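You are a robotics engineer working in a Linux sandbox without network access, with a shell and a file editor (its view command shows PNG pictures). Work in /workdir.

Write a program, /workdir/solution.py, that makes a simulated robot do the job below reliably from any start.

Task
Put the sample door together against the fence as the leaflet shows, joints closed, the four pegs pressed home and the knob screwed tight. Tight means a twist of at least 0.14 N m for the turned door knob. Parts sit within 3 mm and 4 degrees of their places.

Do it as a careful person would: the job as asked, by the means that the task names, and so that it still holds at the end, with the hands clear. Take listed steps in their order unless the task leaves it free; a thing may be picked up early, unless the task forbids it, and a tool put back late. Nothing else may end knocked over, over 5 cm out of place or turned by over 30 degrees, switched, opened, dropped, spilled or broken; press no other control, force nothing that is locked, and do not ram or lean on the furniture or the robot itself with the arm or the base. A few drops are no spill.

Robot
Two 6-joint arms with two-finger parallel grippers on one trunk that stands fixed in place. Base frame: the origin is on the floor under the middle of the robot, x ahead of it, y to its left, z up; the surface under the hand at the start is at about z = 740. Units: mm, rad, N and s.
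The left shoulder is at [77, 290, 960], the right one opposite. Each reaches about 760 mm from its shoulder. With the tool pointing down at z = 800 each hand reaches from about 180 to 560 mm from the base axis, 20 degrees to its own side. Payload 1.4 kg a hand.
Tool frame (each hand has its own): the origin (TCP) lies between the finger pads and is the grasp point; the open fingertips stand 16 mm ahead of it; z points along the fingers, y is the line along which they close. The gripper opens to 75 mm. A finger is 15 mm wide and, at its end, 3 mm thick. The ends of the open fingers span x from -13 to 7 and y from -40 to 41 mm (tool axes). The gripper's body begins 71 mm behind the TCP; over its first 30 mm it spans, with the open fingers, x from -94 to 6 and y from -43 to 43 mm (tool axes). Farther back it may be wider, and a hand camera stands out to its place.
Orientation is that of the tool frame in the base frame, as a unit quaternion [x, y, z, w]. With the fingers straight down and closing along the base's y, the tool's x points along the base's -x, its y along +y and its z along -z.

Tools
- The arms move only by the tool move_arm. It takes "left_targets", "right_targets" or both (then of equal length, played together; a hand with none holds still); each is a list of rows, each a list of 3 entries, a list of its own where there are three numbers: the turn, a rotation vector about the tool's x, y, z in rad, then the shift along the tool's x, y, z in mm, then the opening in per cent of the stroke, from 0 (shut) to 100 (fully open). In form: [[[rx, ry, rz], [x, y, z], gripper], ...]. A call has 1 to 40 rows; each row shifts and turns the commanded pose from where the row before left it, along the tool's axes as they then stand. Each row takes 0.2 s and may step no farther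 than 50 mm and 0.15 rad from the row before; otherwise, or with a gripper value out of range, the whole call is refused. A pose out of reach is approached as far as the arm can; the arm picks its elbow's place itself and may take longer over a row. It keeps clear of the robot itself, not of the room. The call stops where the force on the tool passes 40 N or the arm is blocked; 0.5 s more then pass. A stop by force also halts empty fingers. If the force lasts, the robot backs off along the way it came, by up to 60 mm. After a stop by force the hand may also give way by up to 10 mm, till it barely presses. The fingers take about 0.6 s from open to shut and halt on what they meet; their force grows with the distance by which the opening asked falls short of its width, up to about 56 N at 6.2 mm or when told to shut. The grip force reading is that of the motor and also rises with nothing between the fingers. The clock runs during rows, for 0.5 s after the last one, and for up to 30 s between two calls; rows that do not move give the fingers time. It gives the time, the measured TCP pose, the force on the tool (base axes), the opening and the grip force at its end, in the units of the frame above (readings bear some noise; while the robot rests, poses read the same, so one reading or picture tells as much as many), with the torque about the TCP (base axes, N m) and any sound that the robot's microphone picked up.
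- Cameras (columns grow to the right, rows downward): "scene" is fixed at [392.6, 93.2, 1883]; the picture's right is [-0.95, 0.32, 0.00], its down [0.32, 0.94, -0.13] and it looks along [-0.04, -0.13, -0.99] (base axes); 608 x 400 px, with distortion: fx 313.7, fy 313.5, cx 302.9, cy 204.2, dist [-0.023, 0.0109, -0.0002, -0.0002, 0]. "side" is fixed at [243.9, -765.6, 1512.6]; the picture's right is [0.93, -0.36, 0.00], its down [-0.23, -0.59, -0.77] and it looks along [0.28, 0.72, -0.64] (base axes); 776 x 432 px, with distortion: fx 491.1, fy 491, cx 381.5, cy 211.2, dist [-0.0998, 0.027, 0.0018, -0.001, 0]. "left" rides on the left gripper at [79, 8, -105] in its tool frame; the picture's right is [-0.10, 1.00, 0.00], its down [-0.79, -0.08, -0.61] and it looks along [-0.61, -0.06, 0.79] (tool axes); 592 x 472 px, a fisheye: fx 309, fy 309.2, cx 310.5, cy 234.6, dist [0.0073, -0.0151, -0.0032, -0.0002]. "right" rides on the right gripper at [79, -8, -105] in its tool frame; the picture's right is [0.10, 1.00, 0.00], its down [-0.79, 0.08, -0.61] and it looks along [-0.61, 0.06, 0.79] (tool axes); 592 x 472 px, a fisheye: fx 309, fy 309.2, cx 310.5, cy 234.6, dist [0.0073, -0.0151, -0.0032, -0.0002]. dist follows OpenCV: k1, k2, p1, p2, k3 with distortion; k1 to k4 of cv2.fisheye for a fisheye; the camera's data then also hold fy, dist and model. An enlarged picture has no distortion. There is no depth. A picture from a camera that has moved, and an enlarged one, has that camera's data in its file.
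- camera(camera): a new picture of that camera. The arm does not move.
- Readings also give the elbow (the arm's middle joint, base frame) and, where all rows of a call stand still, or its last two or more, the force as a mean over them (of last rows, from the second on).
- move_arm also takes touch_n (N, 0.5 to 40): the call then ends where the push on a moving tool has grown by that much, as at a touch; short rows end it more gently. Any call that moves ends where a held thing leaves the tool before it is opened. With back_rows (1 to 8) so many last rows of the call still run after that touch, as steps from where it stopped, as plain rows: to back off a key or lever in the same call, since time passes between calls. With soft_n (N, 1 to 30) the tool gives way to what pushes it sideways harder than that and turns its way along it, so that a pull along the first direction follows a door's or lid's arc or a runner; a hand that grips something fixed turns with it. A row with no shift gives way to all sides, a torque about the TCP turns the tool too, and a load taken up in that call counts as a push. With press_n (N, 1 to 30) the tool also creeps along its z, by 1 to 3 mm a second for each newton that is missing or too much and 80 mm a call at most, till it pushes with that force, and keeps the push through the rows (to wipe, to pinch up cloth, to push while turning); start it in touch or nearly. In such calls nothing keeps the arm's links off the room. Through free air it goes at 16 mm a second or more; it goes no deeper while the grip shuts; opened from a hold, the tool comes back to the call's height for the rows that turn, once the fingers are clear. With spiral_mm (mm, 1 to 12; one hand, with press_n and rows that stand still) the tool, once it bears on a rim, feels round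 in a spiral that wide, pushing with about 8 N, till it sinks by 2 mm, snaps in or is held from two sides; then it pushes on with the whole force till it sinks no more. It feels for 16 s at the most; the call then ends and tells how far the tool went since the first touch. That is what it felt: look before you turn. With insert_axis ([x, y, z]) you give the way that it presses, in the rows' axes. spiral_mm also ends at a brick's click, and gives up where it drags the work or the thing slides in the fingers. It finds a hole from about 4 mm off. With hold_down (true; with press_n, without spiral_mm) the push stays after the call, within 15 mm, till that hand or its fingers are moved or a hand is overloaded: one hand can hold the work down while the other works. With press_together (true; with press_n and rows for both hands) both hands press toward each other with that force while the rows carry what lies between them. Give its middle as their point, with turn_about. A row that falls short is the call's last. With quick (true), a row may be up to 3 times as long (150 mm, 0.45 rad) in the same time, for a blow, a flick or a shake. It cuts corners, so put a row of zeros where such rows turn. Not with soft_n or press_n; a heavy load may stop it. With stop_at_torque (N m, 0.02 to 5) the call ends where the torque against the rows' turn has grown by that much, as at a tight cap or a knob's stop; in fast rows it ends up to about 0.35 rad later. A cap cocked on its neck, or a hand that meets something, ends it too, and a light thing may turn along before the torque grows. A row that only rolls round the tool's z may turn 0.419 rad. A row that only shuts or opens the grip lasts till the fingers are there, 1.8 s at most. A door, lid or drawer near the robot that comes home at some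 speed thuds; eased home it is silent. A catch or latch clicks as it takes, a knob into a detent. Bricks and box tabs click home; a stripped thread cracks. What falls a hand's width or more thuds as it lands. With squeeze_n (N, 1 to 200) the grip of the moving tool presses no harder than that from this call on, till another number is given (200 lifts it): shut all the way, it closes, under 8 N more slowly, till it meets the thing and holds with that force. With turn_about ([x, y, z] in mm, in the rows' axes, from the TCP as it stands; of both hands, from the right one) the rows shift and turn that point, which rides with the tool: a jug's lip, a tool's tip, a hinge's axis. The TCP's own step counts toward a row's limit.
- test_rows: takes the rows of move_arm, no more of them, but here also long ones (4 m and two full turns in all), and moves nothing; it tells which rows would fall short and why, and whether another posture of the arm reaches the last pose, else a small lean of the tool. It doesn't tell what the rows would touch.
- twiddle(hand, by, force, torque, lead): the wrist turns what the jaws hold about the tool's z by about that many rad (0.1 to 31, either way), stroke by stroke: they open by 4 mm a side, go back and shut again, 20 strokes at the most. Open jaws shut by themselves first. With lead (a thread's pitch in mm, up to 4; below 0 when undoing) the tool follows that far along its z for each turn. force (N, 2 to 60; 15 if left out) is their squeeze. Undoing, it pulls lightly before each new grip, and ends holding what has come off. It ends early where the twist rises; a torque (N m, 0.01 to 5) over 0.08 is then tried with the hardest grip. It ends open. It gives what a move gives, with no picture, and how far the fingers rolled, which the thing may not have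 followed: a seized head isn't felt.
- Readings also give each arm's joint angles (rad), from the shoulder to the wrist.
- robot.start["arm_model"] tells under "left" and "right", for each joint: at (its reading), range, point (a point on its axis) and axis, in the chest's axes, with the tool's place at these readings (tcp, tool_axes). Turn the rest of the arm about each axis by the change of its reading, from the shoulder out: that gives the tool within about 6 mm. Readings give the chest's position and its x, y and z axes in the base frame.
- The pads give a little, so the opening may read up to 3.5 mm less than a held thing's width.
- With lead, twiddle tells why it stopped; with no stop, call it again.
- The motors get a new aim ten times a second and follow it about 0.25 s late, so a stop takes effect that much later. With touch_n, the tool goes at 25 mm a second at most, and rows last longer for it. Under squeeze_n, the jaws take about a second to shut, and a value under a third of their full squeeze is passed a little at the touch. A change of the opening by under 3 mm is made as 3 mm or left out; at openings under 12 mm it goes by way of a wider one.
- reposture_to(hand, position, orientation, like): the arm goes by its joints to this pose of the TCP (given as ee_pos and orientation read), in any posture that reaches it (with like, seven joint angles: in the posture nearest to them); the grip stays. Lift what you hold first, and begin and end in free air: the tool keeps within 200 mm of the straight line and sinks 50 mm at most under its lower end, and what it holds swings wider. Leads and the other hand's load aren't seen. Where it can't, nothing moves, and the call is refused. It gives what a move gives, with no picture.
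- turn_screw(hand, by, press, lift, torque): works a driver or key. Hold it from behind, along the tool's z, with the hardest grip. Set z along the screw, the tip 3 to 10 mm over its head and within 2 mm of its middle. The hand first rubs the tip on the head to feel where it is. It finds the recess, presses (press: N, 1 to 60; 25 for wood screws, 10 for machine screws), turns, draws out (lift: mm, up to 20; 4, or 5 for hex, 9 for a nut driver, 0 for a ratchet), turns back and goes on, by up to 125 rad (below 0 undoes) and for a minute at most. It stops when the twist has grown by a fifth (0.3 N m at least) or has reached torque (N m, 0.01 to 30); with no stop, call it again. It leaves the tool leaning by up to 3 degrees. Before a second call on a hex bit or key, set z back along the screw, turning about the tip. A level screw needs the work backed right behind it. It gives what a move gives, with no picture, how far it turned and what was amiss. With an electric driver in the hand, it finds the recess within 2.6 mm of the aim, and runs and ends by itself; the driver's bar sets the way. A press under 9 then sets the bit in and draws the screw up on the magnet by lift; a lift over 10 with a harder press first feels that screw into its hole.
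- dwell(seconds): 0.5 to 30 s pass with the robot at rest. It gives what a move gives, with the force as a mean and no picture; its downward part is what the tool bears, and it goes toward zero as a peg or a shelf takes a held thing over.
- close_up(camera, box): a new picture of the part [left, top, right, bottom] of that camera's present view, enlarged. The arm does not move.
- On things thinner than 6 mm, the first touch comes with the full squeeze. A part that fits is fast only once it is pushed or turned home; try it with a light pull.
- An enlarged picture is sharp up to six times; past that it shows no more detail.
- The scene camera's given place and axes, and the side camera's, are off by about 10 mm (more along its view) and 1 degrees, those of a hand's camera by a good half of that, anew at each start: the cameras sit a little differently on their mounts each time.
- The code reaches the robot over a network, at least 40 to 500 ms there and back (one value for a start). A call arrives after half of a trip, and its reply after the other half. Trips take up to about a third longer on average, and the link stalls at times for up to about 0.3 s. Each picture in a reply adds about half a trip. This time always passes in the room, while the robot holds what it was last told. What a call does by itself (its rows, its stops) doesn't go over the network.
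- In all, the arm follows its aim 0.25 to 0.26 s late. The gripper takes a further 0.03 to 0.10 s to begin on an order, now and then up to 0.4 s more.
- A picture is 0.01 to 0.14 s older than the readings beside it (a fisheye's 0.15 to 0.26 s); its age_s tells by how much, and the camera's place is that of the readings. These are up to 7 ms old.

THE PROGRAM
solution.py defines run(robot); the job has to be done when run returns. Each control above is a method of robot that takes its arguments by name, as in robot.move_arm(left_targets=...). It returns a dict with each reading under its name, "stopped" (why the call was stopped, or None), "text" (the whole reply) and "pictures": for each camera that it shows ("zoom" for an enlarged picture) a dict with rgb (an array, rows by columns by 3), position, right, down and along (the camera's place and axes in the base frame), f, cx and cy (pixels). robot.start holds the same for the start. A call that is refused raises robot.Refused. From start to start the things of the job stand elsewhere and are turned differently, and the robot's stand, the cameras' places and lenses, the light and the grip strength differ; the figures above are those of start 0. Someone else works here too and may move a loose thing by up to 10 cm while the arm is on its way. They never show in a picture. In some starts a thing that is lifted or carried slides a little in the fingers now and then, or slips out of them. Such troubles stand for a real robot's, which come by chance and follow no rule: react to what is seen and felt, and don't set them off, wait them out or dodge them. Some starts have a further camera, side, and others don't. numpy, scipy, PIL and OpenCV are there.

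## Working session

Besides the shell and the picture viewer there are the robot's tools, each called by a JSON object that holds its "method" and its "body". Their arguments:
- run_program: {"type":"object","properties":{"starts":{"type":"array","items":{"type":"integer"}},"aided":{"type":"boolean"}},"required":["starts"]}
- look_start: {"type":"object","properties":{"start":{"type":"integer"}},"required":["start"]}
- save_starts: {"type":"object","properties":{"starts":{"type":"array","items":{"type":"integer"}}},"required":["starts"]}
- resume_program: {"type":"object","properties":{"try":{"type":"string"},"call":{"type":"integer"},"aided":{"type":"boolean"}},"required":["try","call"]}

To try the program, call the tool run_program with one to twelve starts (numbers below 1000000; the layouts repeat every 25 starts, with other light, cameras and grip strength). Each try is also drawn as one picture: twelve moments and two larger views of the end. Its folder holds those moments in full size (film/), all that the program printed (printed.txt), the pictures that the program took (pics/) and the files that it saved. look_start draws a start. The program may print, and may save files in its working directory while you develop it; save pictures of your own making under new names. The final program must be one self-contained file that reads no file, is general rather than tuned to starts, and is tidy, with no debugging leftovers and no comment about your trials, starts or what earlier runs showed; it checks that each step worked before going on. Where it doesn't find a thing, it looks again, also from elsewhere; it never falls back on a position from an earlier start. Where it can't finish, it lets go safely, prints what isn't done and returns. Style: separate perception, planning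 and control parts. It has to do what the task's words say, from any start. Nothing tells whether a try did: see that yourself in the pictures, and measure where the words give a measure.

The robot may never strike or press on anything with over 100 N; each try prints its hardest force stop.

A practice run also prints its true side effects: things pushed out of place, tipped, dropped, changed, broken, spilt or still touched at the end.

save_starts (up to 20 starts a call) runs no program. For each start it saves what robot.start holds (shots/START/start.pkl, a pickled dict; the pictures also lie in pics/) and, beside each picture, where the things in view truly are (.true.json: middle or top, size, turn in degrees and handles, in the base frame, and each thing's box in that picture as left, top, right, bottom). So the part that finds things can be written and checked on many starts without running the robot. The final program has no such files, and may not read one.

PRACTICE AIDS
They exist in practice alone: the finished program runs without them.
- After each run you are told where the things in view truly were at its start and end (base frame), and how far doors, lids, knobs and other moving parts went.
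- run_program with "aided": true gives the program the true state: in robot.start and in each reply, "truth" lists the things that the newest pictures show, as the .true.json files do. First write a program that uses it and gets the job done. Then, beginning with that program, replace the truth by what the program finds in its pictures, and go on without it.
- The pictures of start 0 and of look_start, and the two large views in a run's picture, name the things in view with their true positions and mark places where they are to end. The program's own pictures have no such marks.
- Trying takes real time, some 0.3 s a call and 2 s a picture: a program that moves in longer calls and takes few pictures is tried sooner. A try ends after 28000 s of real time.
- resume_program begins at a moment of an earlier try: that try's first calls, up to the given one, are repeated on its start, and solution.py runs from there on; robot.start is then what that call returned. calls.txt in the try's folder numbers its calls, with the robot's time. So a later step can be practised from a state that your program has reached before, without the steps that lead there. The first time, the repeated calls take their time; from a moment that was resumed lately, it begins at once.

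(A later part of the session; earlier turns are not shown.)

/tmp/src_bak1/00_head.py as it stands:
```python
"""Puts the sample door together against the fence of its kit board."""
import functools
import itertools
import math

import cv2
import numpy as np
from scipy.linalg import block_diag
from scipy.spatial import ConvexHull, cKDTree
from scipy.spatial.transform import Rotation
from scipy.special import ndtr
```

{"method": "resume_program", "body": {"try": "025_start9", "call": 655, "aided": true}}

```text
start 9: the program ran to its end; ended at 1393 s after 161 calls; force stops 0; side effects: none; picture: runs/029_start9/film.png
truly, at the start (base frame, mm): tongued stile middle [394.0, -325.0, 771.0], turned 90.0 degrees; tenoned rail middle [550.0, -235.0, 766.0], turned -90.0 degrees; tenoned rail middle [550.0, -310.0, 766.0], turned -90.0 degrees; tongued board middle [400.0, 275.0, 766.0], turned -90.0 degrees; tongued board middle [474.0, 275.0, 766.0], turned -90.0 degrees; tongued board middle [560.0, 277.0, 766.0], turned 95.0 degrees; tongued board middle [622.0, 275.0, 766.0], turned -90.0 degrees; walnut peg middle [515.0, -405.0, 776.0], turned 0.0 degrees; walnut peg middle [553.0, -405.0, 776.0], turned 0.0 degrees; walnut peg middle [591.0, -405.0, 776.0], turned 0.0 degrees; walnut peg middle [629.0, -405.0, 776.0], turned 0.0 degrees; turned door knob middle [457.0, -381.0, 771.0], turned 119.0 degrees; sample door kit board middle [510.0, -30.0, 755.0], turned -90.0 degrees
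truly, at the end (base frame, mm): tongued stile middle [439.0, -28.0, 771.0], turned 89.0 degrees; tenoned rail middle [531.0, 82.0, 766.0], turned 89.0 degrees; tenoned rail middle [526.0, -140.0, 766.0], turned -91.0 degrees; tongued board middle [586.0, -30.0, 766.0], turned -91.0 degrees; tongued board middle [550.0, -29.0, 766.0], turned -91.0 degrees; tongued board middle [514.0, -29.0, 766.0], turned -91.0 degrees; tongued board middle [478.0, -29.0, 766.0], turned -91.0 degrees; walnut peg middle [616.0, 80.0, 777.0], turned 58.0 degrees; walnut peg middle [440.0, -138.0, 777.0], turned 33.0 degrees; walnut peg middle [446.0, 82.0, 778.0], turned 51.0 degrees; turned door knob middle [437.0, -28.0, 789.0], turned -78.0 degrees; sample door kit board middle [510.0, -30.0, 755.0], turned -90.0 degrees; grooved stile middle [620.0, -30.0, 766.0], turned -91.0 degrees; sample door leaflet middle [808.0, -30.0, 873.0], turned -92.0 degrees
real 868 s, cpu 15 s, looks 206
```

```bash
cd /workdir && grep -v 'swing\|inspect' runs/029_start9/log.txt | sed -n '17,200p' | sed 's/ sh [0-9.]*\/[0-9]* d([^)]*) n1//' | cut -c1-200
```

```text
[674] line (-70.6 0.6 52.0 153.0 11.4) err (-1.3 -1.1 -0.0 -0.3 0.3 0.0) F(-0.3 -0.1 0.7) load (-70.0 1.5 24.2 37.7 0.4)
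[675] orbit -220 -> (-73.2 3.0 48.8 -65.7 11.1) lag(0.4 3.7 0.8 0.6 -0.3 1.8) tw 0.17 M(0.19 -0.16 0.03) F(-4.1 -3.3 6.8) w29.6 g60.0 load (-72.8 2.7 21.0 179.1 0.5)
[677] look #184 r (-71.5 0.9 50.2 -66.6 11.0) | knob (-71.1 0.6 22.4 178.1 0.4) 0.71/55 T(0.0 0.3 -0.4 154.0 0.0)
[679] line (-71.5 0.8 81.4 -66.6 11.0) err (-0.7 1.3 0.4 0.0 -0.1 0.3) F(0.5 -0.1 -1.7)
[680] look #185 r (-70.9 1.2 81.6 -66.8 10.9) | knob (-71.2 0.6 22.4 178.1 0.0) 0.89/61 T(0.2 0.4 -0.4 154.0 0.0)
[680] friction (0.29 1.73 1.01 0.93 0.66 0.85)
[684] look #186 r (-67.4 -0.5 83.8 149.7 11.0)
[685] line (-69.9 -0.1 50.3 150.3 11.0) err (-0.5 0.2 -1.2 -0.1 -0.0 0.1) F(-0.1 0.3 1.7)
[686] look #187 r (-70.2 -0.7 51.2 150.2 11.1) | knob (-71.0 0.8 22.2 -0.0 0.0) 0.76/63 T(0.0 0.2 -0.2 154.0 0.0)
[688] orbit -220 -> (-74.7 5.7 49.6 -67.7 11.3) lag(-0.1 1.6 -0.6 0.5 -1.1 1.6) tw 0.13 M(-0.04 -0.01 0.11) F(-4.3 -3.8 0.5) w30.2 g10.0
[689] still M 0.07
[690] look #188 r (-72.3 2.3 50.0 -68.3 11.6) | knob (-71.2 0.9 22.1 -0.0 0.0) 0.74/57 T(0.2 1.1 -0.1 -64.0 0.0)
[693] orbit 220 -> (-66.0 -0.5 50.6 149.4 10.7) lag(-0.3 1.6 -0.6 1.1 0.6 -1.0) tw -0.33 M(0.06 0.01 -0.05) F(-1.7 -1.1 0.4) w47.2 g0.0
[694] look #189 r (-66.5 1.3 50.3 149.6 10.7) | knob (-71.1 0.6 21.9 -0.0 0.0) 0.79/63 T(0.1 0.4 0.1 -64.0 0.0)
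[695] settle 1x left (-0.8 0.0 -0.9 0.1 -0.1 3.9)
[697] orbit -220 -> (-75.2 5.9 49.0 -73.5 11.3) lag(0.1 2.4 -0.2 0.8 -0.9 1.5) tw 0.11 M(-0.03 -0.06 0.09) F(-2.4 -3.3 3.3) w30.4 g7.1
[698] still M 0.1
[699] look #190 r (-72.3 2.9 50.0 -74.4 11.5) | knob (-71.3 0.7 21.8 0.0 0.0) 0.77/61 T(0.3 1.3 -0.8 78.0 0.0)
[702] orbit 220 -> (-69.7 -3.7 49.0 149.2 11.2) lag(-0.2 1.8 -1.1 0.8 0.7 -1.1) tw -0.34 M(-0.01 0.03 -0.04) F(-4.5 -3.6 -0.5) w47.2 g0.1
[703] look #191 r (-69.6 -1.6 50.2 149.4 11.1) | knob (-71.1 0.5 21.3 0.0 0.0) 0.73/64 T(0.1 1.5 -0.3 78.0 0.0)
[705] settle 2x left (-0.4 -0.7 -1.2 -0.3 0.1 -0.9)
[707] orbit -220 -> (-74.6 5.9 48.8 -68.0 11.3) lag(-0.0 1.5 -0.8 1.1 -1.0 1.9) tw 0.18 M(-0.04 -0.04 0.07) F(-2.7 -2.7 -0.5) w30.4 g6.7
[708] still M 0.06
[709] look #192 r (-72.7 2.8 49.2 -68.8 11.5) | knob (-71.3 0.6 21.2 -0.0 0.0) 0.73/56 T(0.3 1.4 -0.2 -140.0 0.0)
[712] orbit 220 -> (-67.6 -2.6 49.8 149.6 11.1) lag(-0.1 1.7 -0.8 0.9 0.7 -0.9) tw -0.31 M(0.02 -0.04 -0.05) F(-3.9 -2.2 0.4) w47.4 g0.0
[713] look #193 r (-67.8 -1.4 49.4 149.6 11.1) | knob (-71.2 0.5 20.8 -0.0 0.0) 0.75/65 T(0.2 1.5 0.2 -140.0 0.0)
[715] settle 2x left (-0.2 -0.3 -0.8 -0.7 -0.4 1.5)
[717] orbit -220 -> (-74.9 5.5 48.2 -70.9 11.8) lag(0.1 2.4 -0.0 0.6 -1.1 1.5) tw 0.11 M(0.03 -0.13 0.05) F(-3.3 -2.7 3.6) w30.2 g10.6
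[718] still M 0.08
[721] orbit 220 -> (-66.9 -2.4 49.7 149.3 11.0) lag(-0.2 1.7 -0.8 1.0 0.7 -1.0) tw -0.34 M(0.05 0.01 -0.04) F(-3.2 -1.3 0.3) w47.2 g0.0
[722] look #194 r (-67.0 -2.2 49.6 149.3 11.0) | knob (-71.4 0.1 20.4 -0.0 0.0) 0.78/65 T(0.4 1.9 -0.4 2.0 0.0)
[724] settle 2x left (-0.1 -0.7 -1.0 -0.6 -0.5 1.5)
[726] orbit -220 -> (-75.0 5.1 47.5 -71.5 11.8) lag(0.0 1.8 -1.0 1.0 -0.6 1.4) tw 0.08 M(-0.03 -0.02 0.06) F(-3.6 -1.6 -0.1) w30.4 g7.4
[727] still M 0.05
[730] orbit 220 -> (-69.5 -4.2 46.6 149.2 11.3) lag(-0.3 1.8 -1.2 1.0 0.7 -1.1) tw -0.35 M(0.06 -0.01 -0.05) F(-3.6 -1.8 0.6) w47.4 g0.0
[731] look #195 r (-69.2 -3.5 48.0 149.2 11.3) | knob (-71.5 0.4 19.8 0.0 0.0) 0.72/65 T(-0.5 1.6 0.2 142.0 0.0)
[732] settle 1x left (-0.6 -0.3 -0.7 -0.9 -0.2 -1.7)
[734] orbit -220 -> (-74.6 4.1 47.2 -67.7 12.0) lag(-0.4 2.4 -0.5 1.1 -1.2 1.4) tw 0.09 M(0.02 -0.01 0.08) F(-3.8 -3.0 2.2) w30.4 g6.8
[735] still M 0.06
[738] orbit 220 -> (-69.5 -2.6 48.0 149.4 11.1) lag(-0.2 1.7 -1.0 0.9 0.7 -1.1) tw -0.35 M(0.04 0.00 -0.03) F(-3.6 -3.4 -0.5) w47.2 g0.0
[739] look #196 r (-69.7 -3.0 46.9 149.4 11.1) | knob (-71.5 0.2 19.6 -0.0 0.0) 0.74/65 T(-0.5 1.8 -0.6 -76.0 0.0)
[740] settle 1x left (-0.5 -0.4 0.4 -0.3 0.0 -2.0)
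[742] orbit -220 -> (-75.6 6.2 46.4 -66.8 11.3) lag(-0.1 1.5 -0.7 1.0 -1.0 1.5) tw 0.12 M(-0.01 -0.05 0.08) F(-3.2 -3.3 0.0) w30.4 g7.0
[743] still M 0.03
[746] orbit 220 -> (-67.6 -3.2 48.0 149.3 11.0) lag(-0.3 1.7 -0.9 1.0 0.7 -1.1) tw -0.34 M(0.02 -0.02 -0.06) F(-4.0 -2.7 0.5) w47.2 g0.1
[747] look #197 r (-67.5 -3.4 47.9 149.2 11.0) | knob (-71.4 0.4 19.1 0.0 0.0) 0.77/65 T(-0.6 1.6 -0.1 66.0 0.0)
[748] settle 1x left (-0.1 -0.4 -0.9 -1.1 -0.7 -0.1)
[750] orbit -220 -> (-75.4 5.6 46.4 -68.8 12.3) lag(-0.0 2.5 -0.4 1.1 -1.2 1.9) tw 0.18 M(0.02 -0.06 0.07) F(-3.2 -3.1 1.4) w30.4 g6.8
[751] still M 0.09
[754] orbit 220 -> (-68.4 -3.2 47.1 149.8 10.9) lag(-0.3 1.7 -1.1 1.0 0.6 -0.9) tw -0.31 M(0.04 -0.02 -0.03) F(-3.5 -1.4 0.0) w47.2 g0.1
[755] look #198 r (-68.4 -3.4 47.1 149.7 10.9) | knob (-71.7 0.5 18.7 0.0 0.0) 0.77/65 T(-0.3 1.5 0.3 -151.0 0.0)
[756] settle 1x left (-0.5 -0.2 -0.7 -0.9 -0.4 -1.1)
[758] orbit -220 -> (-74.0 5.9 47.0 -68.0 11.6) lag(-0.2 1.8 -1.1 1.6 -0.6 1.3) tw 0.08 M(0.01 -0.05 0.10) F(-3.8 -2.7 0.0) w30.4 g6.7
[759] still M 0.11
[762] orbit 110 -> (-74.9 -0.8 44.7 40.4 10.6) lag(0.2 -1.7 0.8 -1.0 -0.8 -0.8) tw -0.30 M(-0.03 0.05 -0.06) F(3.7 2.9 -0.7) w47.2 g0.0
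[762] DOOR groov(112.3 0.3 0.1 0.0 0.0)T(-0.3 -0.3 -0.1 0.0 0.0) rail(19.8 -111.7 -0.0 -0.4 0.0)T(0.2 1.7 0.0 -1.0 0.0) rail(21.0 110.6 -0.1 179.3 0.0)T(-0.0 1.4 0.1 -180.0 0.0) board(75.3 0.3 0.1 0.0
[763] look #199 r (-75.6 -1.6 44.6 40.5 10.4) | knob (-72.0 1.2 18.4 -0.0 0.0) 0.70/66 T(1.0 0.8 -0.4 28.0 0.0)
[765] settle 2x left (0.2 0.6 1.5 0.3 0.2 -0.7)
[767] orbit -0 -> (-72.7 -0.4 44.2 41.1 10.9) lag(-0.1 2.9 0.3 -1.2 0.3 0.8) tw -0.01 M(0.18 -0.01 0.04) F(-3.8 -4.0 5.0) w29.6 g59.9
[768] T 0 M 0.07
[769] orbit -0 -> (-72.4 -0.5 44.7 41.0 11.0) lag(-0.2 1.7 -0.1 -0.9 0.6 1.5) tw 0.11 M(0.13 0.02 0.21) F(-2.4 -2.3 3.3) w29.6 g59.6
[770] T 0.1 M 0.14
[771] orbit -0 -> (-72.4 -0.6 44.6 40.9 11.0) lag(-0.4 1.6 0.9 -0.9 0.5 2.0) tw 0.20 M(0.06 0.05 0.17) F(1.2 0.4 4.7) w29.6 g60.1
[772] T 0.2 M 0.2
[773] orbit -0 -> (-72.8 -0.5 44.7 40.2 10.9) lag(-0.5 1.6 0.9 -0.0 0.7 2.2) tw 0.22 M(0.02 0.00 0.20) F(-1.2 0.1 3.1) w29.6 g60.1
[774] T 0.3 M 0.17
[775] orbit -0 -> (-73.0 -0.1 44.7 39.4 10.9) lag(-0.5 1.6 0.9 0.1 0.7 2.2) tw 0.23 M(-0.01 -0.02 0.25) F(-1.0 -0.7 2.2) w29.6 g60.0
[776] T 0.3 M 0.25
[777] orbit -0 -> (-73.1 0.0 44.7 38.9 10.9) lag(-0.5 1.6 0.9 0.1 0.6 2.3) tw 0.25 M(-0.03 -0.03 0.19) F(-0.1 0.0 3.1) w29.6 g60.0
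[778] T 0.3 M 0.19
[779] orbit -0 -> (-73.2 0.1 44.7 37.8 10.9) lag(-0.5 1.6 0.9 0.1 0.6 2.3) tw 0.25 M(-0.02 0.00 0.20) F(-0.5 0.6 4.1) w29.6 g60.1
[780] T 0.4 M 0.24
[781] look #200 r (-72.9 0.3 45.0 37.7 11.0) | knob (-72.0 1.3 18.4 -0.0 0.0) 0.66/56 T(1.0 0.7 -0.4 24.0 0.0)
[782] orbit -0 -> (-73.0 0.4 45.0 36.8 11.0) lag(-0.5 1.6 0.9 1.0 0.7 2.4) tw 0.27 M(0.01 -0.05 0.28) F(0.5 0.0 3.3) w29.6 g60.4
[783] T 0.4 M 0.27
[784] look #201 r (-72.9 0.3 45.0 36.7 11.0) | knob (-72.0 1.4 18.4 -0.0 0.0) 0.70/56 T(1.0 0.6 -0.4 23.0 0.0)
[785] orbit -0 -> (-73.0 0.4 45.0 35.1 11.0) lag(-0.6 1.6 0.9 1.0 0.6 2.3) tw 0.24 M(0.10 0.00 0.25) F(-0.1 -0.9 4.6) w29.6 g60.2
[786] T 0.5 M 0.26
[787] orbit -0 -> (-72.9 0.7 45.2 33.4 11.0) lag(-0.6 1.6 -0.1 1.0 0.7 2.5) tw 0.28 M(0.01 -0.04 0.28) F(-2.2 -2.4 1.7) w29.6 g60.1
[788] T 0.5 M 0.27
[789] orbit -0 -> (-72.9 0.6 45.1 31.4 11.0) lag(-0.6 1.6 -0.1 1.0 0.8 2.8) tw 0.33 M(-0.01 -0.05 0.32) F(-3.6 -2.6 1.1) w29.6 g60.1
[790] T 0.6 M 0.26
[791] orbit -0 -> (-73.0 0.8 45.2 29.4 11.0) lag(-0.7 1.6 -0.1 0.9 0.8 2.6) tw 0.30 M(-0.07 -0.04 0.30) F(-3.3 -2.2 1.1) w29.6 g60.5
[792] T 0.6 M 0.3
[793] orbit -0 -> (-72.9 0.6 45.0 26.4 11.0) lag(-0.8 1.6 0.8 1.1 0.7 2.9) tw 0.35 M(-0.10 -0.07 0.29) F(0.4 1.5 3.4) w29.6 g60.3
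[794] T 0.8 M 0.25
[795] look #202 r (-73.1 0.5 45.0 26.3 11.0) | knob (-72.0 1.4 18.4 -0.0 0.0) 0.61/54 T(1.0 0.6 -0.4 13.0 0.0)
[796] orbit -0 -> (-73.2 0.4 45.0 24.4 10.9) lag(-0.8 1.6 0.9 1.0 1.0 3.8) tw 0.50 M(-0.01 -0.02 0.53) F(-0.5 1.6 3.2) w29.6 g59.9
[797] T 0.8 M 0.49
[798] look #203 r (-73.4 0.5 45.0 24.1 10.9) | knob (-72.1 1.4 18.4 -0.0 0.0) 0.68/56 T(1.1 0.6 -0.4 12.0 0.0)
[799] orbit -0 -> (-73.2 0.3 44.9 21.9 10.9) lag(-0.8 1.6 0.9 1.0 1.4 4.7) tw 0.67 M(-0.01 -0.03 0.68) F(0.3 0.1 3.0) w29.6 g60.0
[800] T 1 M 0.65
[801] orbit -0 -> (-73.5 0.3 45.2 20.3 10.8) lag(-1.0 -0.0 1.8 1.0 1.3 5.2) tw 0.75 M(-0.01 -0.06 0.74) F(3.5 1.9 2.8) w29.6 g60.6
[802] T 1 M 0.76
[803] orbit -0 -> (-74.0 0.2 44.7 17.4 10.8) lag(-1.0 0.1 1.5 1.2 1.7 5.8) tw 0.86 M(-0.06 0.00 0.95) F(3.5 4.5 3.2) w29.6 g59.7
[804] T 1.3 M 0.9
[805] look #204 r (-74.5 0.4 44.9 17.5 10.7) | knob (-72.3 1.5 18.3 -0.0 0.0) 0.61/54 T(0.3 0.5 -0.3 12.0 0.0)
[806] orbit -0 -> (-75.5 0.3 44.3 14.9 10.6) lag(-1.2 0.0 1.6 1.1 1.4 5.8) tw 0.86 M(-0.10 -0.06 0.84) F(3.9 2.9 3.3) w29.4 g60.1
[807] T 1.3 M 0.85
[808] look #205 r (-74.8 0.3 44.8 14.7 10.7) | knob (-72.4 1.5 18.2 -0.0 0.0) 0.26/54 T(-0.6 0.5 -0.2 12.0 0.0)
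[809] orbit -0 -> (-74.7 0.3 44.6 9.1 10.6) lag(-1.1 -0.0 1.7 1.0 1.6 4.8) tw 0.69 M(-0.14 -0.11 0.67) F(3.7 3.6 3.0) w29.4 g60.3
[810] T 1.6 M 0.53
[811] orbit -0 -> (-74.1 0.6 44.5 2.3 10.5) lag(-1.1 -0.1 1.8 0.8 1.7 5.1) tw 0.73 M(-0.09 -0.08 0.71) F(2.2 2.2 2.2) w29.6 g60.0
[812] T 1.6 M 0.74
[815] line (-74.1 1.2 77.2 2.3 10.5) err (0.5 0.1 0.2 0.0 -0.1 -0.2) F(0.6 -0.4 -2.0)
[816] look #206 r (-74.6 0.3 76.6 2.4 10.3) | knob (-72.4 1.4 18.2 -0.0 0.0) 0.36/64 T(-0.6 0.6 -0.2 12.0 0.0)
[816] DOOR groov(112.0 0.0 0.1 0.4 0.0)T(-2.0 -0.0 -0.1 -1.0 0.0) rail(19.2 -110.6 -0.1 -0.5 0.0)T(-3.2 0.6 0.1 -1.0 0.0) rail(20.7 111.2 -0.1 179.0 0.0)T(0.3 0.8 0.1 179.0 0.0) board(75.0 -0.2 0.1 0.
```

```bash
cd /workdir && wc -l src/*.py && nproc
```

```text
    14 src/00_head.py
    84 src/10_geometry.py
   208 src/20_models.py
   375 src/30_vision.py
   173 src/35_search.py
   202 src/38_bench.py
   389 src/40_planning.py
   442 src/50_arm.py
   422 src/60_skills.py
   187 src/70_job.py
  2496 total
2
```

```bash
cd /workdir && cat src/00_head.py src/50_arm.py
```

```text
"""Puts the sample door together against the fence of its kit board."""
import collections
import contextlib
import functools
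import itertools
import math

import cv2
import numpy as np
from scipy.linalg import block_diag
from scipy.spatial import ConvexHull, cKDTree
from scipy.spatial.transform import Rotation
from scipy.special import ndtr


# ----------------------------------------------------------------------------
# Control: the arms
# ----------------------------------------------------------------------------

JOINTS = [0, 1, 3, 4, 5, 6]
SHOULDER = 1
STIFFNESS = np.array([80.0, 80.0, 80.0, 10.0, 10.0, 10.0]) * 1000
FRICTION_LAG = np.radians([0.5, 1.8, 0.8, 1.0, 0.8, 0.8])
SLIP_NOISE = np.radians([0.1, 0.2, 0.3, 0.2, 0.15, 0.13])
SLIDING = np.radians([0.3, 0.15, 0.15, 0.15, 0.15, 0.15])
PLAY = np.radians(0.25)
WEIGHT_SAG = np.radians([0, 0.2, 0.2, 0.5, 0.5, 0.5])
USUAL_WEIGHTS = np.array([0, 8, 5, 0.6, 0, 0])
POSE_NOISE = spread(0.15, 0.1)
JOINT_NOISE = math.radians(0.03)
STRAIGHTEST_ELBOW = 0.6
LENS = (79, 0, -105, 1)
BASE_FRONT = 195.0
BASE_TOP = 865.0
TIP = (0, 0, FINGERTIP)
NO_FORCE = np.zeros(3)
FULL_SQUEEZE = 200


class Chain:
    """An arm's kinematics, as the robot states them."""

    def __init__(self, start, side):
        model = start["arm_model"][side]
        chest = pose(start["chest position"], Rotation.from_matrix(np.transpose(start["chest axes"])).as_matrix())
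        self.zero = np.array(model["at"])[JOINTS]
        self.low, self.high = np.array(model["range"])[JOINTS].T
        self.low[2] = STRAIGHTEST_ELBOW - 0.1
        self.pivots = carry(chest, np.array(model["point"])[JOINTS])
        self.axes = unit(np.array(model["axis"])[JOINTS]) @ chest[:3, :3].T
        self.screws = np.zeros((6, 4, 4))
        self.screws[:, :3, :3] = np.cross(np.eye(3), self.axes[:, None])
        self.screws[:, :3, 3] = np.cross(self.pivots, self.axes)
        self.tool = chest @ pose(model["tcp"], Rotation.from_matrix(np.transpose(model["tool_axes"])).as_matrix())

    def frames(self, joints):
        """The tool's pose, and each joint's axis and a point on it. Takes one set of joints or many."""
        angles = (joints - self.zero)[..., None, None]
        steps = np.eye(4) + np.sin(angles) * self.screws + (1 - np.cos(angles)) * (self.screws @ self.screws)
        links = np.stack(list(itertools.accumulate(np.moveaxis(steps, -3, 0), np.matmul)), axis=-3)
        axes, pivots = (np.einsum("...nij,nj->...ni", links[..., :3, :3], items) for items in (self.axes, self.pivots))
        return links[..., -1, :, :] @ self.tool, axes, pivots + links[..., :3, 3]

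    def place(self, joints):
        return self.frames(joints)[0]

    def jacobian(self, joints, point=(0, 0, 0)):
        """How a point of the tool shifts, and how the tool turns, with each joint."""
        tool, axes, pivots = self.frames(joints)
        return np.vstack([np.cross(axes, carry(tool, point) - pivots).T, axes.T])

    def guess(self, targets):
        """Joints that head the arm and the hand about the right way for these poses."""
        def bearing(p):
            return np.arctan2(p[..., 1, 3] - self.pivots[0, 1], p[..., 0, 3] - self.pivots[0, 0])
        swing = bearing(targets) - bearing(self.tool)
        turn = targets[..., :3, :3] @ self.tool[:3, :3].T
        yaw = np.arctan2(turn[..., 1, 0] - turn[..., 0, 1], turn[..., 0, 0] + turn[..., 1, 1])
        joints = np.tile(self.zero, (*swing.shape, 1))
        joints[..., 0] += swing * np.sign(self.axes[0, 2])
        joints[..., 5] = wrap(joints[..., 5] + (yaw - swing) * np.sign(self.axes[5, 2]))
        return joints

    def solve(self, targets, joints):
        """The joints for one pose or many, from nearby ones; NaN where there are none."""
        for _ in range(20):
            tool, axes, pivots = self.frames(joints)
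            turn = rotation_vector(targets[..., :3, :3] @ np.swapaxes(tool[..., :3, :3], -1, -2))
            error = np.concatenate([targets[..., :3, 3] - tool[..., :3, 3], 200 * turn], axis=-1)
            missed = np.linalg.norm(error, axis=-1, keepdims=True) > 0.005
            if not missed.any():
                break
            slopes = np.concatenate([np.cross(axes, tool[..., None, :3, 3] - pivots), 200 * axes], axis=-1)
            step = np.linalg.solve(slopes @ np.swapaxes(slopes, -1, -2) + 4 * np.eye(6), slopes @ error[..., None])[..., 0]
            joints = joints + step / np.maximum(1, np.abs(step).max(axis=-1, keepdims=True) / 0.5)
        return np.where(missed, np.nan, joints)

    def margin(self, joints):
        """How far the joints are from their ends, and the hand's camera from the robot's base; below 0 if beyond."""
        lens = self.place(joints) @ LENS
        clear = np.maximum(lens[..., 0] - BASE_FRONT, lens[..., 2] - BASE_TOP) / 150
        return np.nan_to_num(np.minimum(np.minimum(joints - self.low, self.high - joints).min(axis=-1), clear), nan=-1.0)

    def weights(self, joints):
        """About how the arm's own weight loads each joint (N m)."""
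        tool, axes, pivots = self.frames(joints)
        masses = np.array([0, 1.4, 1.0, 0.45, 0.4, 0.8])
        centres = (pivots + np.vstack([pivots[1:], tool[:3, 3]])) / 2
        return np.array([masses[j:] @ np.cross(centres[j:] - pivots[j], (0, 0, -0.00981)) @ axes[j] for j in range(6)])


class Calibration:
    """Where an arm's tool truly is over the kit, learnt from its camera (a Kalman filter).

    The unknowns are the kit's pose, the tool's pose on the wrist, and for each
    joint an offset, its give under weight, its play and a passing error.
    """

    PASSING = np.radians([0.15, 0.1, 0.12, 0.15, 0.15, 0.15])

    def __init__(self, chain, kit):
        self.chain = chain
        self.kit = kit
        self.state = np.zeros(36)
        self.covariance = np.diag(np.concatenate([
            spread(20, 1.5, 2, 0.2), spread(4, 0.7), np.radians(np.full(6, 2.0)),
            (0.0001, 0.002, 0.002, 0.005, 0.01, 0.001), np.radians([0.25, 0.06, 0.08, 0.08, 0.08, 0.08]),
            self.PASSING]) ** 2)
        self.seen_at = chain.zero

    def kept(self, joints):
        """How much of the passing error is left this far from the last picture."""
        return math.exp(-np.linalg.norm(joints - self.seen_at) / 0.5)

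    def factors(self, joints, play):
        return np.hstack([np.eye(6), np.diag(self.chain.weights(joints)), np.diag(play), np.eye(6) * self.kept(joints)])

    def frames(self):
        return nudge(self.kit, self.state[:6]), nudge(np.eye(4), self.state[6:12])

    def tool(self, joints, play):
        kit, wrist = self.frames()
        return inverse(kit) @ self.chain.place(joints + self.factors(joints, play) @ self.state[12:]) @ wrist

    def true_joints(self, targets, near=None):
        kit, wrist = self.frames()
        targets = kit @ targets @ inverse(wrist)
        return self.chain.solve(targets, self.chain.guess(targets) if near is None else near)

    def joints(self, target, near, play):
        """The readings at which the tool truly has a pose; NaN if there are none."""
        true = self.true_joints(target, near)
        readings = true - self.factors(true, play) @ self.state[12:]
        return true - self.factors(readings, play) @ self.state[12:]

    def margins(self, targets):
        """How far the joints would be from their ends at each of many poses."""
        return self.chain.margin(self.true_joints(targets) - self.state[12:18])

    def bearing(self, place):
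        """The yaw in which a place on the kit lies from the shoulder."""
        away = place[:3, 3] - carry(inverse(self.frames()[0]), self.chain.pivots[0])
        return math.atan2(away[1], away[0])

    def expect(self, joints, play, mount):
        """Get ready for a picture from here. Gives the camera's pose and its covariance."""
        kept = self.kept(joints)
        self.state[30:] *= kept
        self.covariance[30:] *= kept
        self.covariance[:, 30:] *= kept
        self.covariance[30:, 30:] += np.diag(self.PASSING ** 2) * (1.2 - kept ** 2)
        self.seen_at = joints
        camera, state = self.tool(joints, play) @ mount, self.state
        self.slopes = np.empty((6, len(state)))
        for index, step in enumerate(1e-5 * np.eye(len(state))):
            self.state = state + step
            self.slopes[:, index] = gap(camera, self.tool(joints, play) @ mount) / 1e-5
        self.state, self.camera = state, camera
        return camera, self.slopes @ self.covariance @ self.slopes.T

    def learn(self, camera, covariance):
        """Take in what the picture made of the expected camera."""
        expected = self.slopes @ self.covariance @ self.slopes.T
        gain = self.covariance @ self.slopes.T @ np.linalg.inv(expected)
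        self.state = self.state + gain @ gap(self.camera, camera)
        self.covariance = self.covariance - gain @ (expected - covariance) @ gain.T


class Lag:
    """By how much each joint stays behind its command (a Kalman filter).

    The unknowns are how far the robot's command lies from where it is thought to be,
    each joint's bias and its lag from friction (both in part from the arm's weight).
    """

    def __init__(self, chain):
        self.chain = chain
        self.state = np.r_[np.zeros(18), FRICTION_LAG, np.zeros(6)]
        self.covariance = np.diag(np.r_[np.zeros(6), np.radians(np.full(6, 0.15)), WEIGHT_SAG, 0.25 * FRICTION_LAG,
                                        WEIGHT_SAG] ** 2)

    def factors(self, joints, direction):
        weights = self.chain.weights(joints)
        return np.hstack([np.eye(6), np.diag(weights), np.diag(direction),
                          np.diag(direction * (np.abs(weights) - USUAL_WEIGHTS))])

    def lead(self, joints, direction):
        return self.factors(joints, direction * np.ones(6)) @ self.state[6:]

    def twists(self, joints):
        _, axes, pivots = self.chain.frames(joints)
        return np.vstack([np.cross(pivots, axes).T, axes.T])

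    def forget_command(self, joints, doubt):
        twists = self.twists(joints) * doubt
        self.covariance[:6] = self.covariance[:, :6] = 0
        self.covariance[:6, :6] = twists @ twists.T

    def learn(self, joints, lag, direction, way):
        """Take in the lag after a move, and give the correction for the commanded pose.

        Direction tells which way each joint slid last (0 if it stuck). A lag
        that is far from the expected one comes from a touch and counts little.
        """
        self.covariance[6:12, 6:12] += np.eye(6) * math.radians(0.02 + 0.1 * min(way, 1.0)) ** 2
        rows = np.hstack([-np.linalg.inv(self.twists(joints)), self.factors(joints, direction)])
        noise = np.diag(np.where(direction != 0, SLIP_NOISE, FRICTION_LAG) ** 2)
        expected, surprise = rows @ self.covariance @ rows.T, lag - rows @ self.state
        oddness = surprise @ np.linalg.solve(expected + noise, surprise)
        gain = self.covariance @ rows.T @ np.linalg.inv(expected + noise * max(1.0, oddness / 20) ** 2)
        self.state = self.state + gain @ surprise
        self.covariance = self.covariance - gain @ rows @ self.covariance
        correction = pose(self.state[:3].copy(), rotation(self.state[3:6]))
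        self.state[:6] = 0
        return correction


class Arm:
    """Moves one hand to true poses over the kit, in spite of soft joints with friction."""

    def __init__(self, robot, side):
        self.robot = robot
        self.side = side
        self.chain = Chain(robot.start, side)
        self.lag = Lag(self.chain)
        self.play = np.zeros(6)
        self.joints = np.array(robot.start[f"{side}_joint angles"])[JOINTS]
        self.read(robot.start)
        self.find_command(SLIP_NOISE)
        self.grip = 100.0
        self.calibration = None
        self.stated_mount = inverse(self.reading) @ stated_pose(robot.start["pictures"][side])
        self.mount = None
        self.held = None
        self.hold = None
        self.parked = False

    def read(self, reply):
        """Take in a reply. The joints' coarse readings are refined by that of the tool's pose."""
        joints = np.array(reply[f"{self.side}_joint angles"])[JOINTS]
        tool = pose(reply[f"{self.side}_ee_pos"], Rotation.from_quat(reply[f"{self.side}_orientation"]).as_matrix())
        slopes = self.chain.jacobian(joints) / POSE_NOISE[:, None]
        joints += np.linalg.solve(slopes.T @ slopes + np.eye(6) / JOINT_NOISE ** 2,
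                                  slopes.T @ (gap(self.chain.place(joints), tool) / POSE_NOISE))
        self.pass_through(joints)
        self.opening = reply[f"{self.side}_gripper_width"]
        self.reading = tool
        self.reply = reply

    def pass_through(self, joints):
        self.play = np.clip(self.play + (joints - self.joints) / PLAY, -1, 1)
        self.joints = joints

    @property
    def tool(self):
        return self.calibration.tool(self.joints, self.play)

    @property
    def is_shut(self):
        return self.opening < 3

    @property
    def load(self):
        """The pose of what the hand holds."""
        return self.tool @ self.hold

    def joints_for(self, target, near=None):
        joints = self.calibration.joints(target, near, self.play)
        if self.chain.margin(joints) < 0:
            raise Trouble(f"the {self.side} arm can't reach {np.round(target[:3, 3])}")
        return joints

    def slopes(self, point, joints=None):
        """How a point of the tool shifts over the kit, and how the tool turns, with each joint."""
        slopes = self.chain.jacobian(self.joints if joints is None else joints, point)
        return twice(self.calibration.frames()[0][:3, :3].T) @ slopes

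    def plunge(self, point):
        """Where a point of the tool goes for each mm of height as the shoulder alone turns."""
        way = self.slopes(point)[:3, SHOULDER]
        return way / way[2]

    def leaning(self, joints, force, point):
        """By how much the joints have to be led so that a point of the tool pushes with a force (and a torque, N mm)."""
        return self.slopes(point, joints)[:len(force)].T @ force / STIFFNESS

    def twist(self):
        """The torque (N m) that the last joint exerts beyond its friction, after a clockwise turn."""
        way = np.sign(self.chain.axes[5] @ self.chain.tool[:3, 2])
        return way * STIFFNESS[5] * (self.command - self.joints - self.lag.lead(self.joints, way))[5] / 1000

    def row(self, target):
        """The row that takes the command to a pose, rounded as the robot takes it."""
        step = inverse(self.commanded) @ target
        turn, shift = rotation_vector(step[:3, :3]).round(4), step[:3, 3].round(1)
        self.commanded = self.commanded @ pose(shift, rotation(turn))
        return [turn.tolist(), shift.tolist(), float(self.grip)]

    def send(self, commands, rest=0, **options):
        """Run through joint commands, one a row, and stand still for some more rows."""
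        rows = []
        for command in commands:
            whole = gap(self.commanded, self.chain.place(command))
            count = int(max(np.linalg.norm(whole[:3]) / 40, np.linalg.norm(whole[3:]) / 0.13)) + 1
            rows += [self.row(self.chain.place(joints)) for joints in np.linspace(self.command, command, count + 1)[1:]]
            self.command = command
        rows += [[[0, 0, 0], [0, 0, 0], float(self.grip)]] * rest
        for first in range(0, len(rows), 40):
            self.read(self.robot.move_arm(**{f"{self.side}_targets": rows[first:first + 40]}, **options))
            trouble = self.reply["stopped"] or any("out of reach" in key for key in self.reply)
            if trouble:
                self.find_command(2 * FRICTION_LAG)
                raise Trouble(f"the {self.side} arm stopped short: {self.reply['stopped'] or 'out of reach'}")
            if self.held and self.is_shut:
                raise Trouble(f"the {self.held.kind} has slipped out of the {self.side} hand")

    def find_command(self, doubt):
        """Where the robot has set the command by itself, take it to lie where the arm is."""
        self.command = self.joints + self.lag.lead(self.joints, 0)
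        self.commanded = self.chain.place(self.command)
        self.lag.forget_command(self.joints, doubt)

    def run(self, path, force=None, point=TIP):
        """Follow a path of joint readings. Each joint that is to move is led by its lag, the others rest in the middle.

        A move in touch has a force, with which a point of the tool pushes.
        """
        stops = np.vstack([self.joints, *path])
        directions = np.sign(np.diff(stops, axis=0)) * (np.abs(np.diff(stops, axis=0)) > 1e-5)
        if len(path) > 1:
            path, directions = stops, np.vstack([directions[0], directions])
        self.send([joints + self.lag.lead(joints, direction) + (0 if force is None else self.leaning(joints, force, point))
                   for joints, direction in zip(path, directions)], rest=1)
        moved = (self.joints - np.where(directions[-1] > 0, stops.min(axis=0), stops.max(axis=0))) * directions[-1]
        self.play = np.where(moved > 2 * PLAY, directions[-1], self.play)
        if force is None:
            slid, way = np.where(moved > SLIDING, directions[-1], 0), float(np.linalg.norm(self.joints - stops[0]))
            self.commanded = self.lag.learn(self.joints, self.command - self.joints, slid, way) @ self.commanded
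            self.command = self.chain.solve(self.commanded, self.command)

    def swing(self, target, pace=30.0):
        """Go to a pose with the hand's height and lean kept even: straight with a load, else as the joints like best."""
        start, goal = self.tool, self.joints_for(target)
        count = int(1.3 * max(np.linalg.norm(gap(start, target)[:3]), 300 * np.abs(goal - self.joints).max()) / pace) + 3
        shares = np.arange(1, count + 1) / count
        leans = [pose((0, 0, end[2, 3]), rotation((0, 0, -heading(end))) @ end[:3, :3]) for end in (start, target)]
        path = []
        for share in 0.3 * shares + 0.7 * (3 * shares ** 2 - 2 * shares ** 3):
            plain = self.joints + share * (goal - self.joints)
            tool = self.calibration.tool(plain, self.play)
            over = (blend(start, target, share) if self.held else tool)[:2, 3]
            even = self.calibration.joints(flat(*over, heading(tool)) @ blend(*leans, share), plain, self.play)
            path.append(even if self.chain.margin(even) > 0 else plain)
        self.run(path)

    def trace(self, targets, force=None, point=TIP):
        path = [self.joints]
        for target in targets:
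            path.append(self.joints_for(target, path[-1]))
        self.run(path[1:], force, point)

    def line(self, target, pace=8.0, force=None, point=TIP):
        """Move the tool straight to a pose."""
        start = self.tool
        whole = gap(start, target)
        count = int(max(np.linalg.norm(whole[:3]), 150 * np.linalg.norm(whole[3:])) / pace) + 1
        self.trace([blend(start, target, share) for share in np.arange(1, count + 1) / count], force, point)

    def orbit(self, start, centre, angle, rise=0.0, force=None):
        """From a pose, turn the tool about the vertical through a point and raise it on the way."""
        count = int(abs(angle) / 0.125) + 1
        self.trace([flat(*centre[:2], share * angle, share * rise) @ shifted(start, *-centre[:2])
                    for share in np.arange(1, count + 1) / count], force, carry(inverse(start), centre))

    def dip(self, depth, point):
        """Lower a point of the tool by the shoulder alone. That way is exact, as no other joint slips."""
        step = np.eye(6)[SHOULDER] * -depth / self.slopes(point)[2, SHOULDER]
        self.run([self.joints + step * share for share in (0.33, 0.67, 1)], NO_FORCE)

    def relax(self):
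        self.run([self.joints], NO_FORCE)

    def error(self, target, point=(0, 0, 0)):
        """The step that would bring a point of the tool to where the target has it."""
        return gap(self.tool @ pose(point), target @ pose(point))

    def measure(self, tolerance, point, dipping):
        """Turns an error into shares of the tolerance. Before a dip, what counts sideways is where the dip would end."""
        scale = np.eye(6)
        if dipping:
            scale[:2, 2] = -self.plunge(point)[:2]
        return scale / tolerance[:, None]

    def correction(self, error, measure, point):
        """The joint steps likeliest to bring an error within its tolerance. Each joint that moves adds its slip."""
        slopes, wanted = measure @ self.slopes(point), measure @ error
        options = []
        for chosen in np.array(list(itertools.product((False, True), repeat=6)))[1:]:
            step = np.zeros(6)
            step[chosen] = np.linalg.lstsq(slopes[:, chosen], wanted, rcond=None)[0]
            left = wanted - slopes @ step
            scatter = np.linalg.norm(slopes * SLIP_NOISE * np.where(chosen, 1, 0.15), axis=1)
            options.append((np.prod(ndtr((1 - left) / scatter) - ndtr((-1 - left) / scatter)), step))
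        return max(options, key=lambda option: option[0])[1]

    def is_at(self, target, tolerance, point=(0, 0, 0), dipping=False):
        return np.abs(self.measure(tolerance, point, dipping) @ self.error(target, point)).max() <= 1

    def settle(self, target, tolerance, point=(0, 0, 0), dipping=False, tries=8):
        """Correct the pose till a point of the tool is within the tolerance, which widens a little with each try."""
        for attempt in range(tries):
            if self.is_at(target, tolerance * (1 + 0.08 * attempt), point, dipping):
                return
            step = self.correction(self.error(target, point), self.measure(tolerance, point, dipping), point)
            self.run([self.joints + step])
        error = self.error(target, point)
        if np.linalg.norm(error[:3]) > 5:
            raise Trouble(f"the {self.side} hand is held back by {error[:3].round()} mm")

    def set_opening(self, opening):
        self.grip = float(np.clip(100 * opening / STROKE, 0, 100))
        self.send([], 2)

    def shut(self, squeeze=FULL_SQUEEZE):
        self.grip = 0.0
        self.send([], 2, squeeze_n=squeeze)

    def picture(self):
        """A picture from the hand's camera, taken at rest."""
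        for _ in range(3):
            picture = self.robot.camera(camera=self.side)["pictures"][self.side]
            drift = gap(self.reading, stated_pose(picture) @ inverse(self.stated_mount))
            if np.all(np.abs(drift) < spread(2, 0.6)):
                break
            self.send([], 1)
        return picture
```

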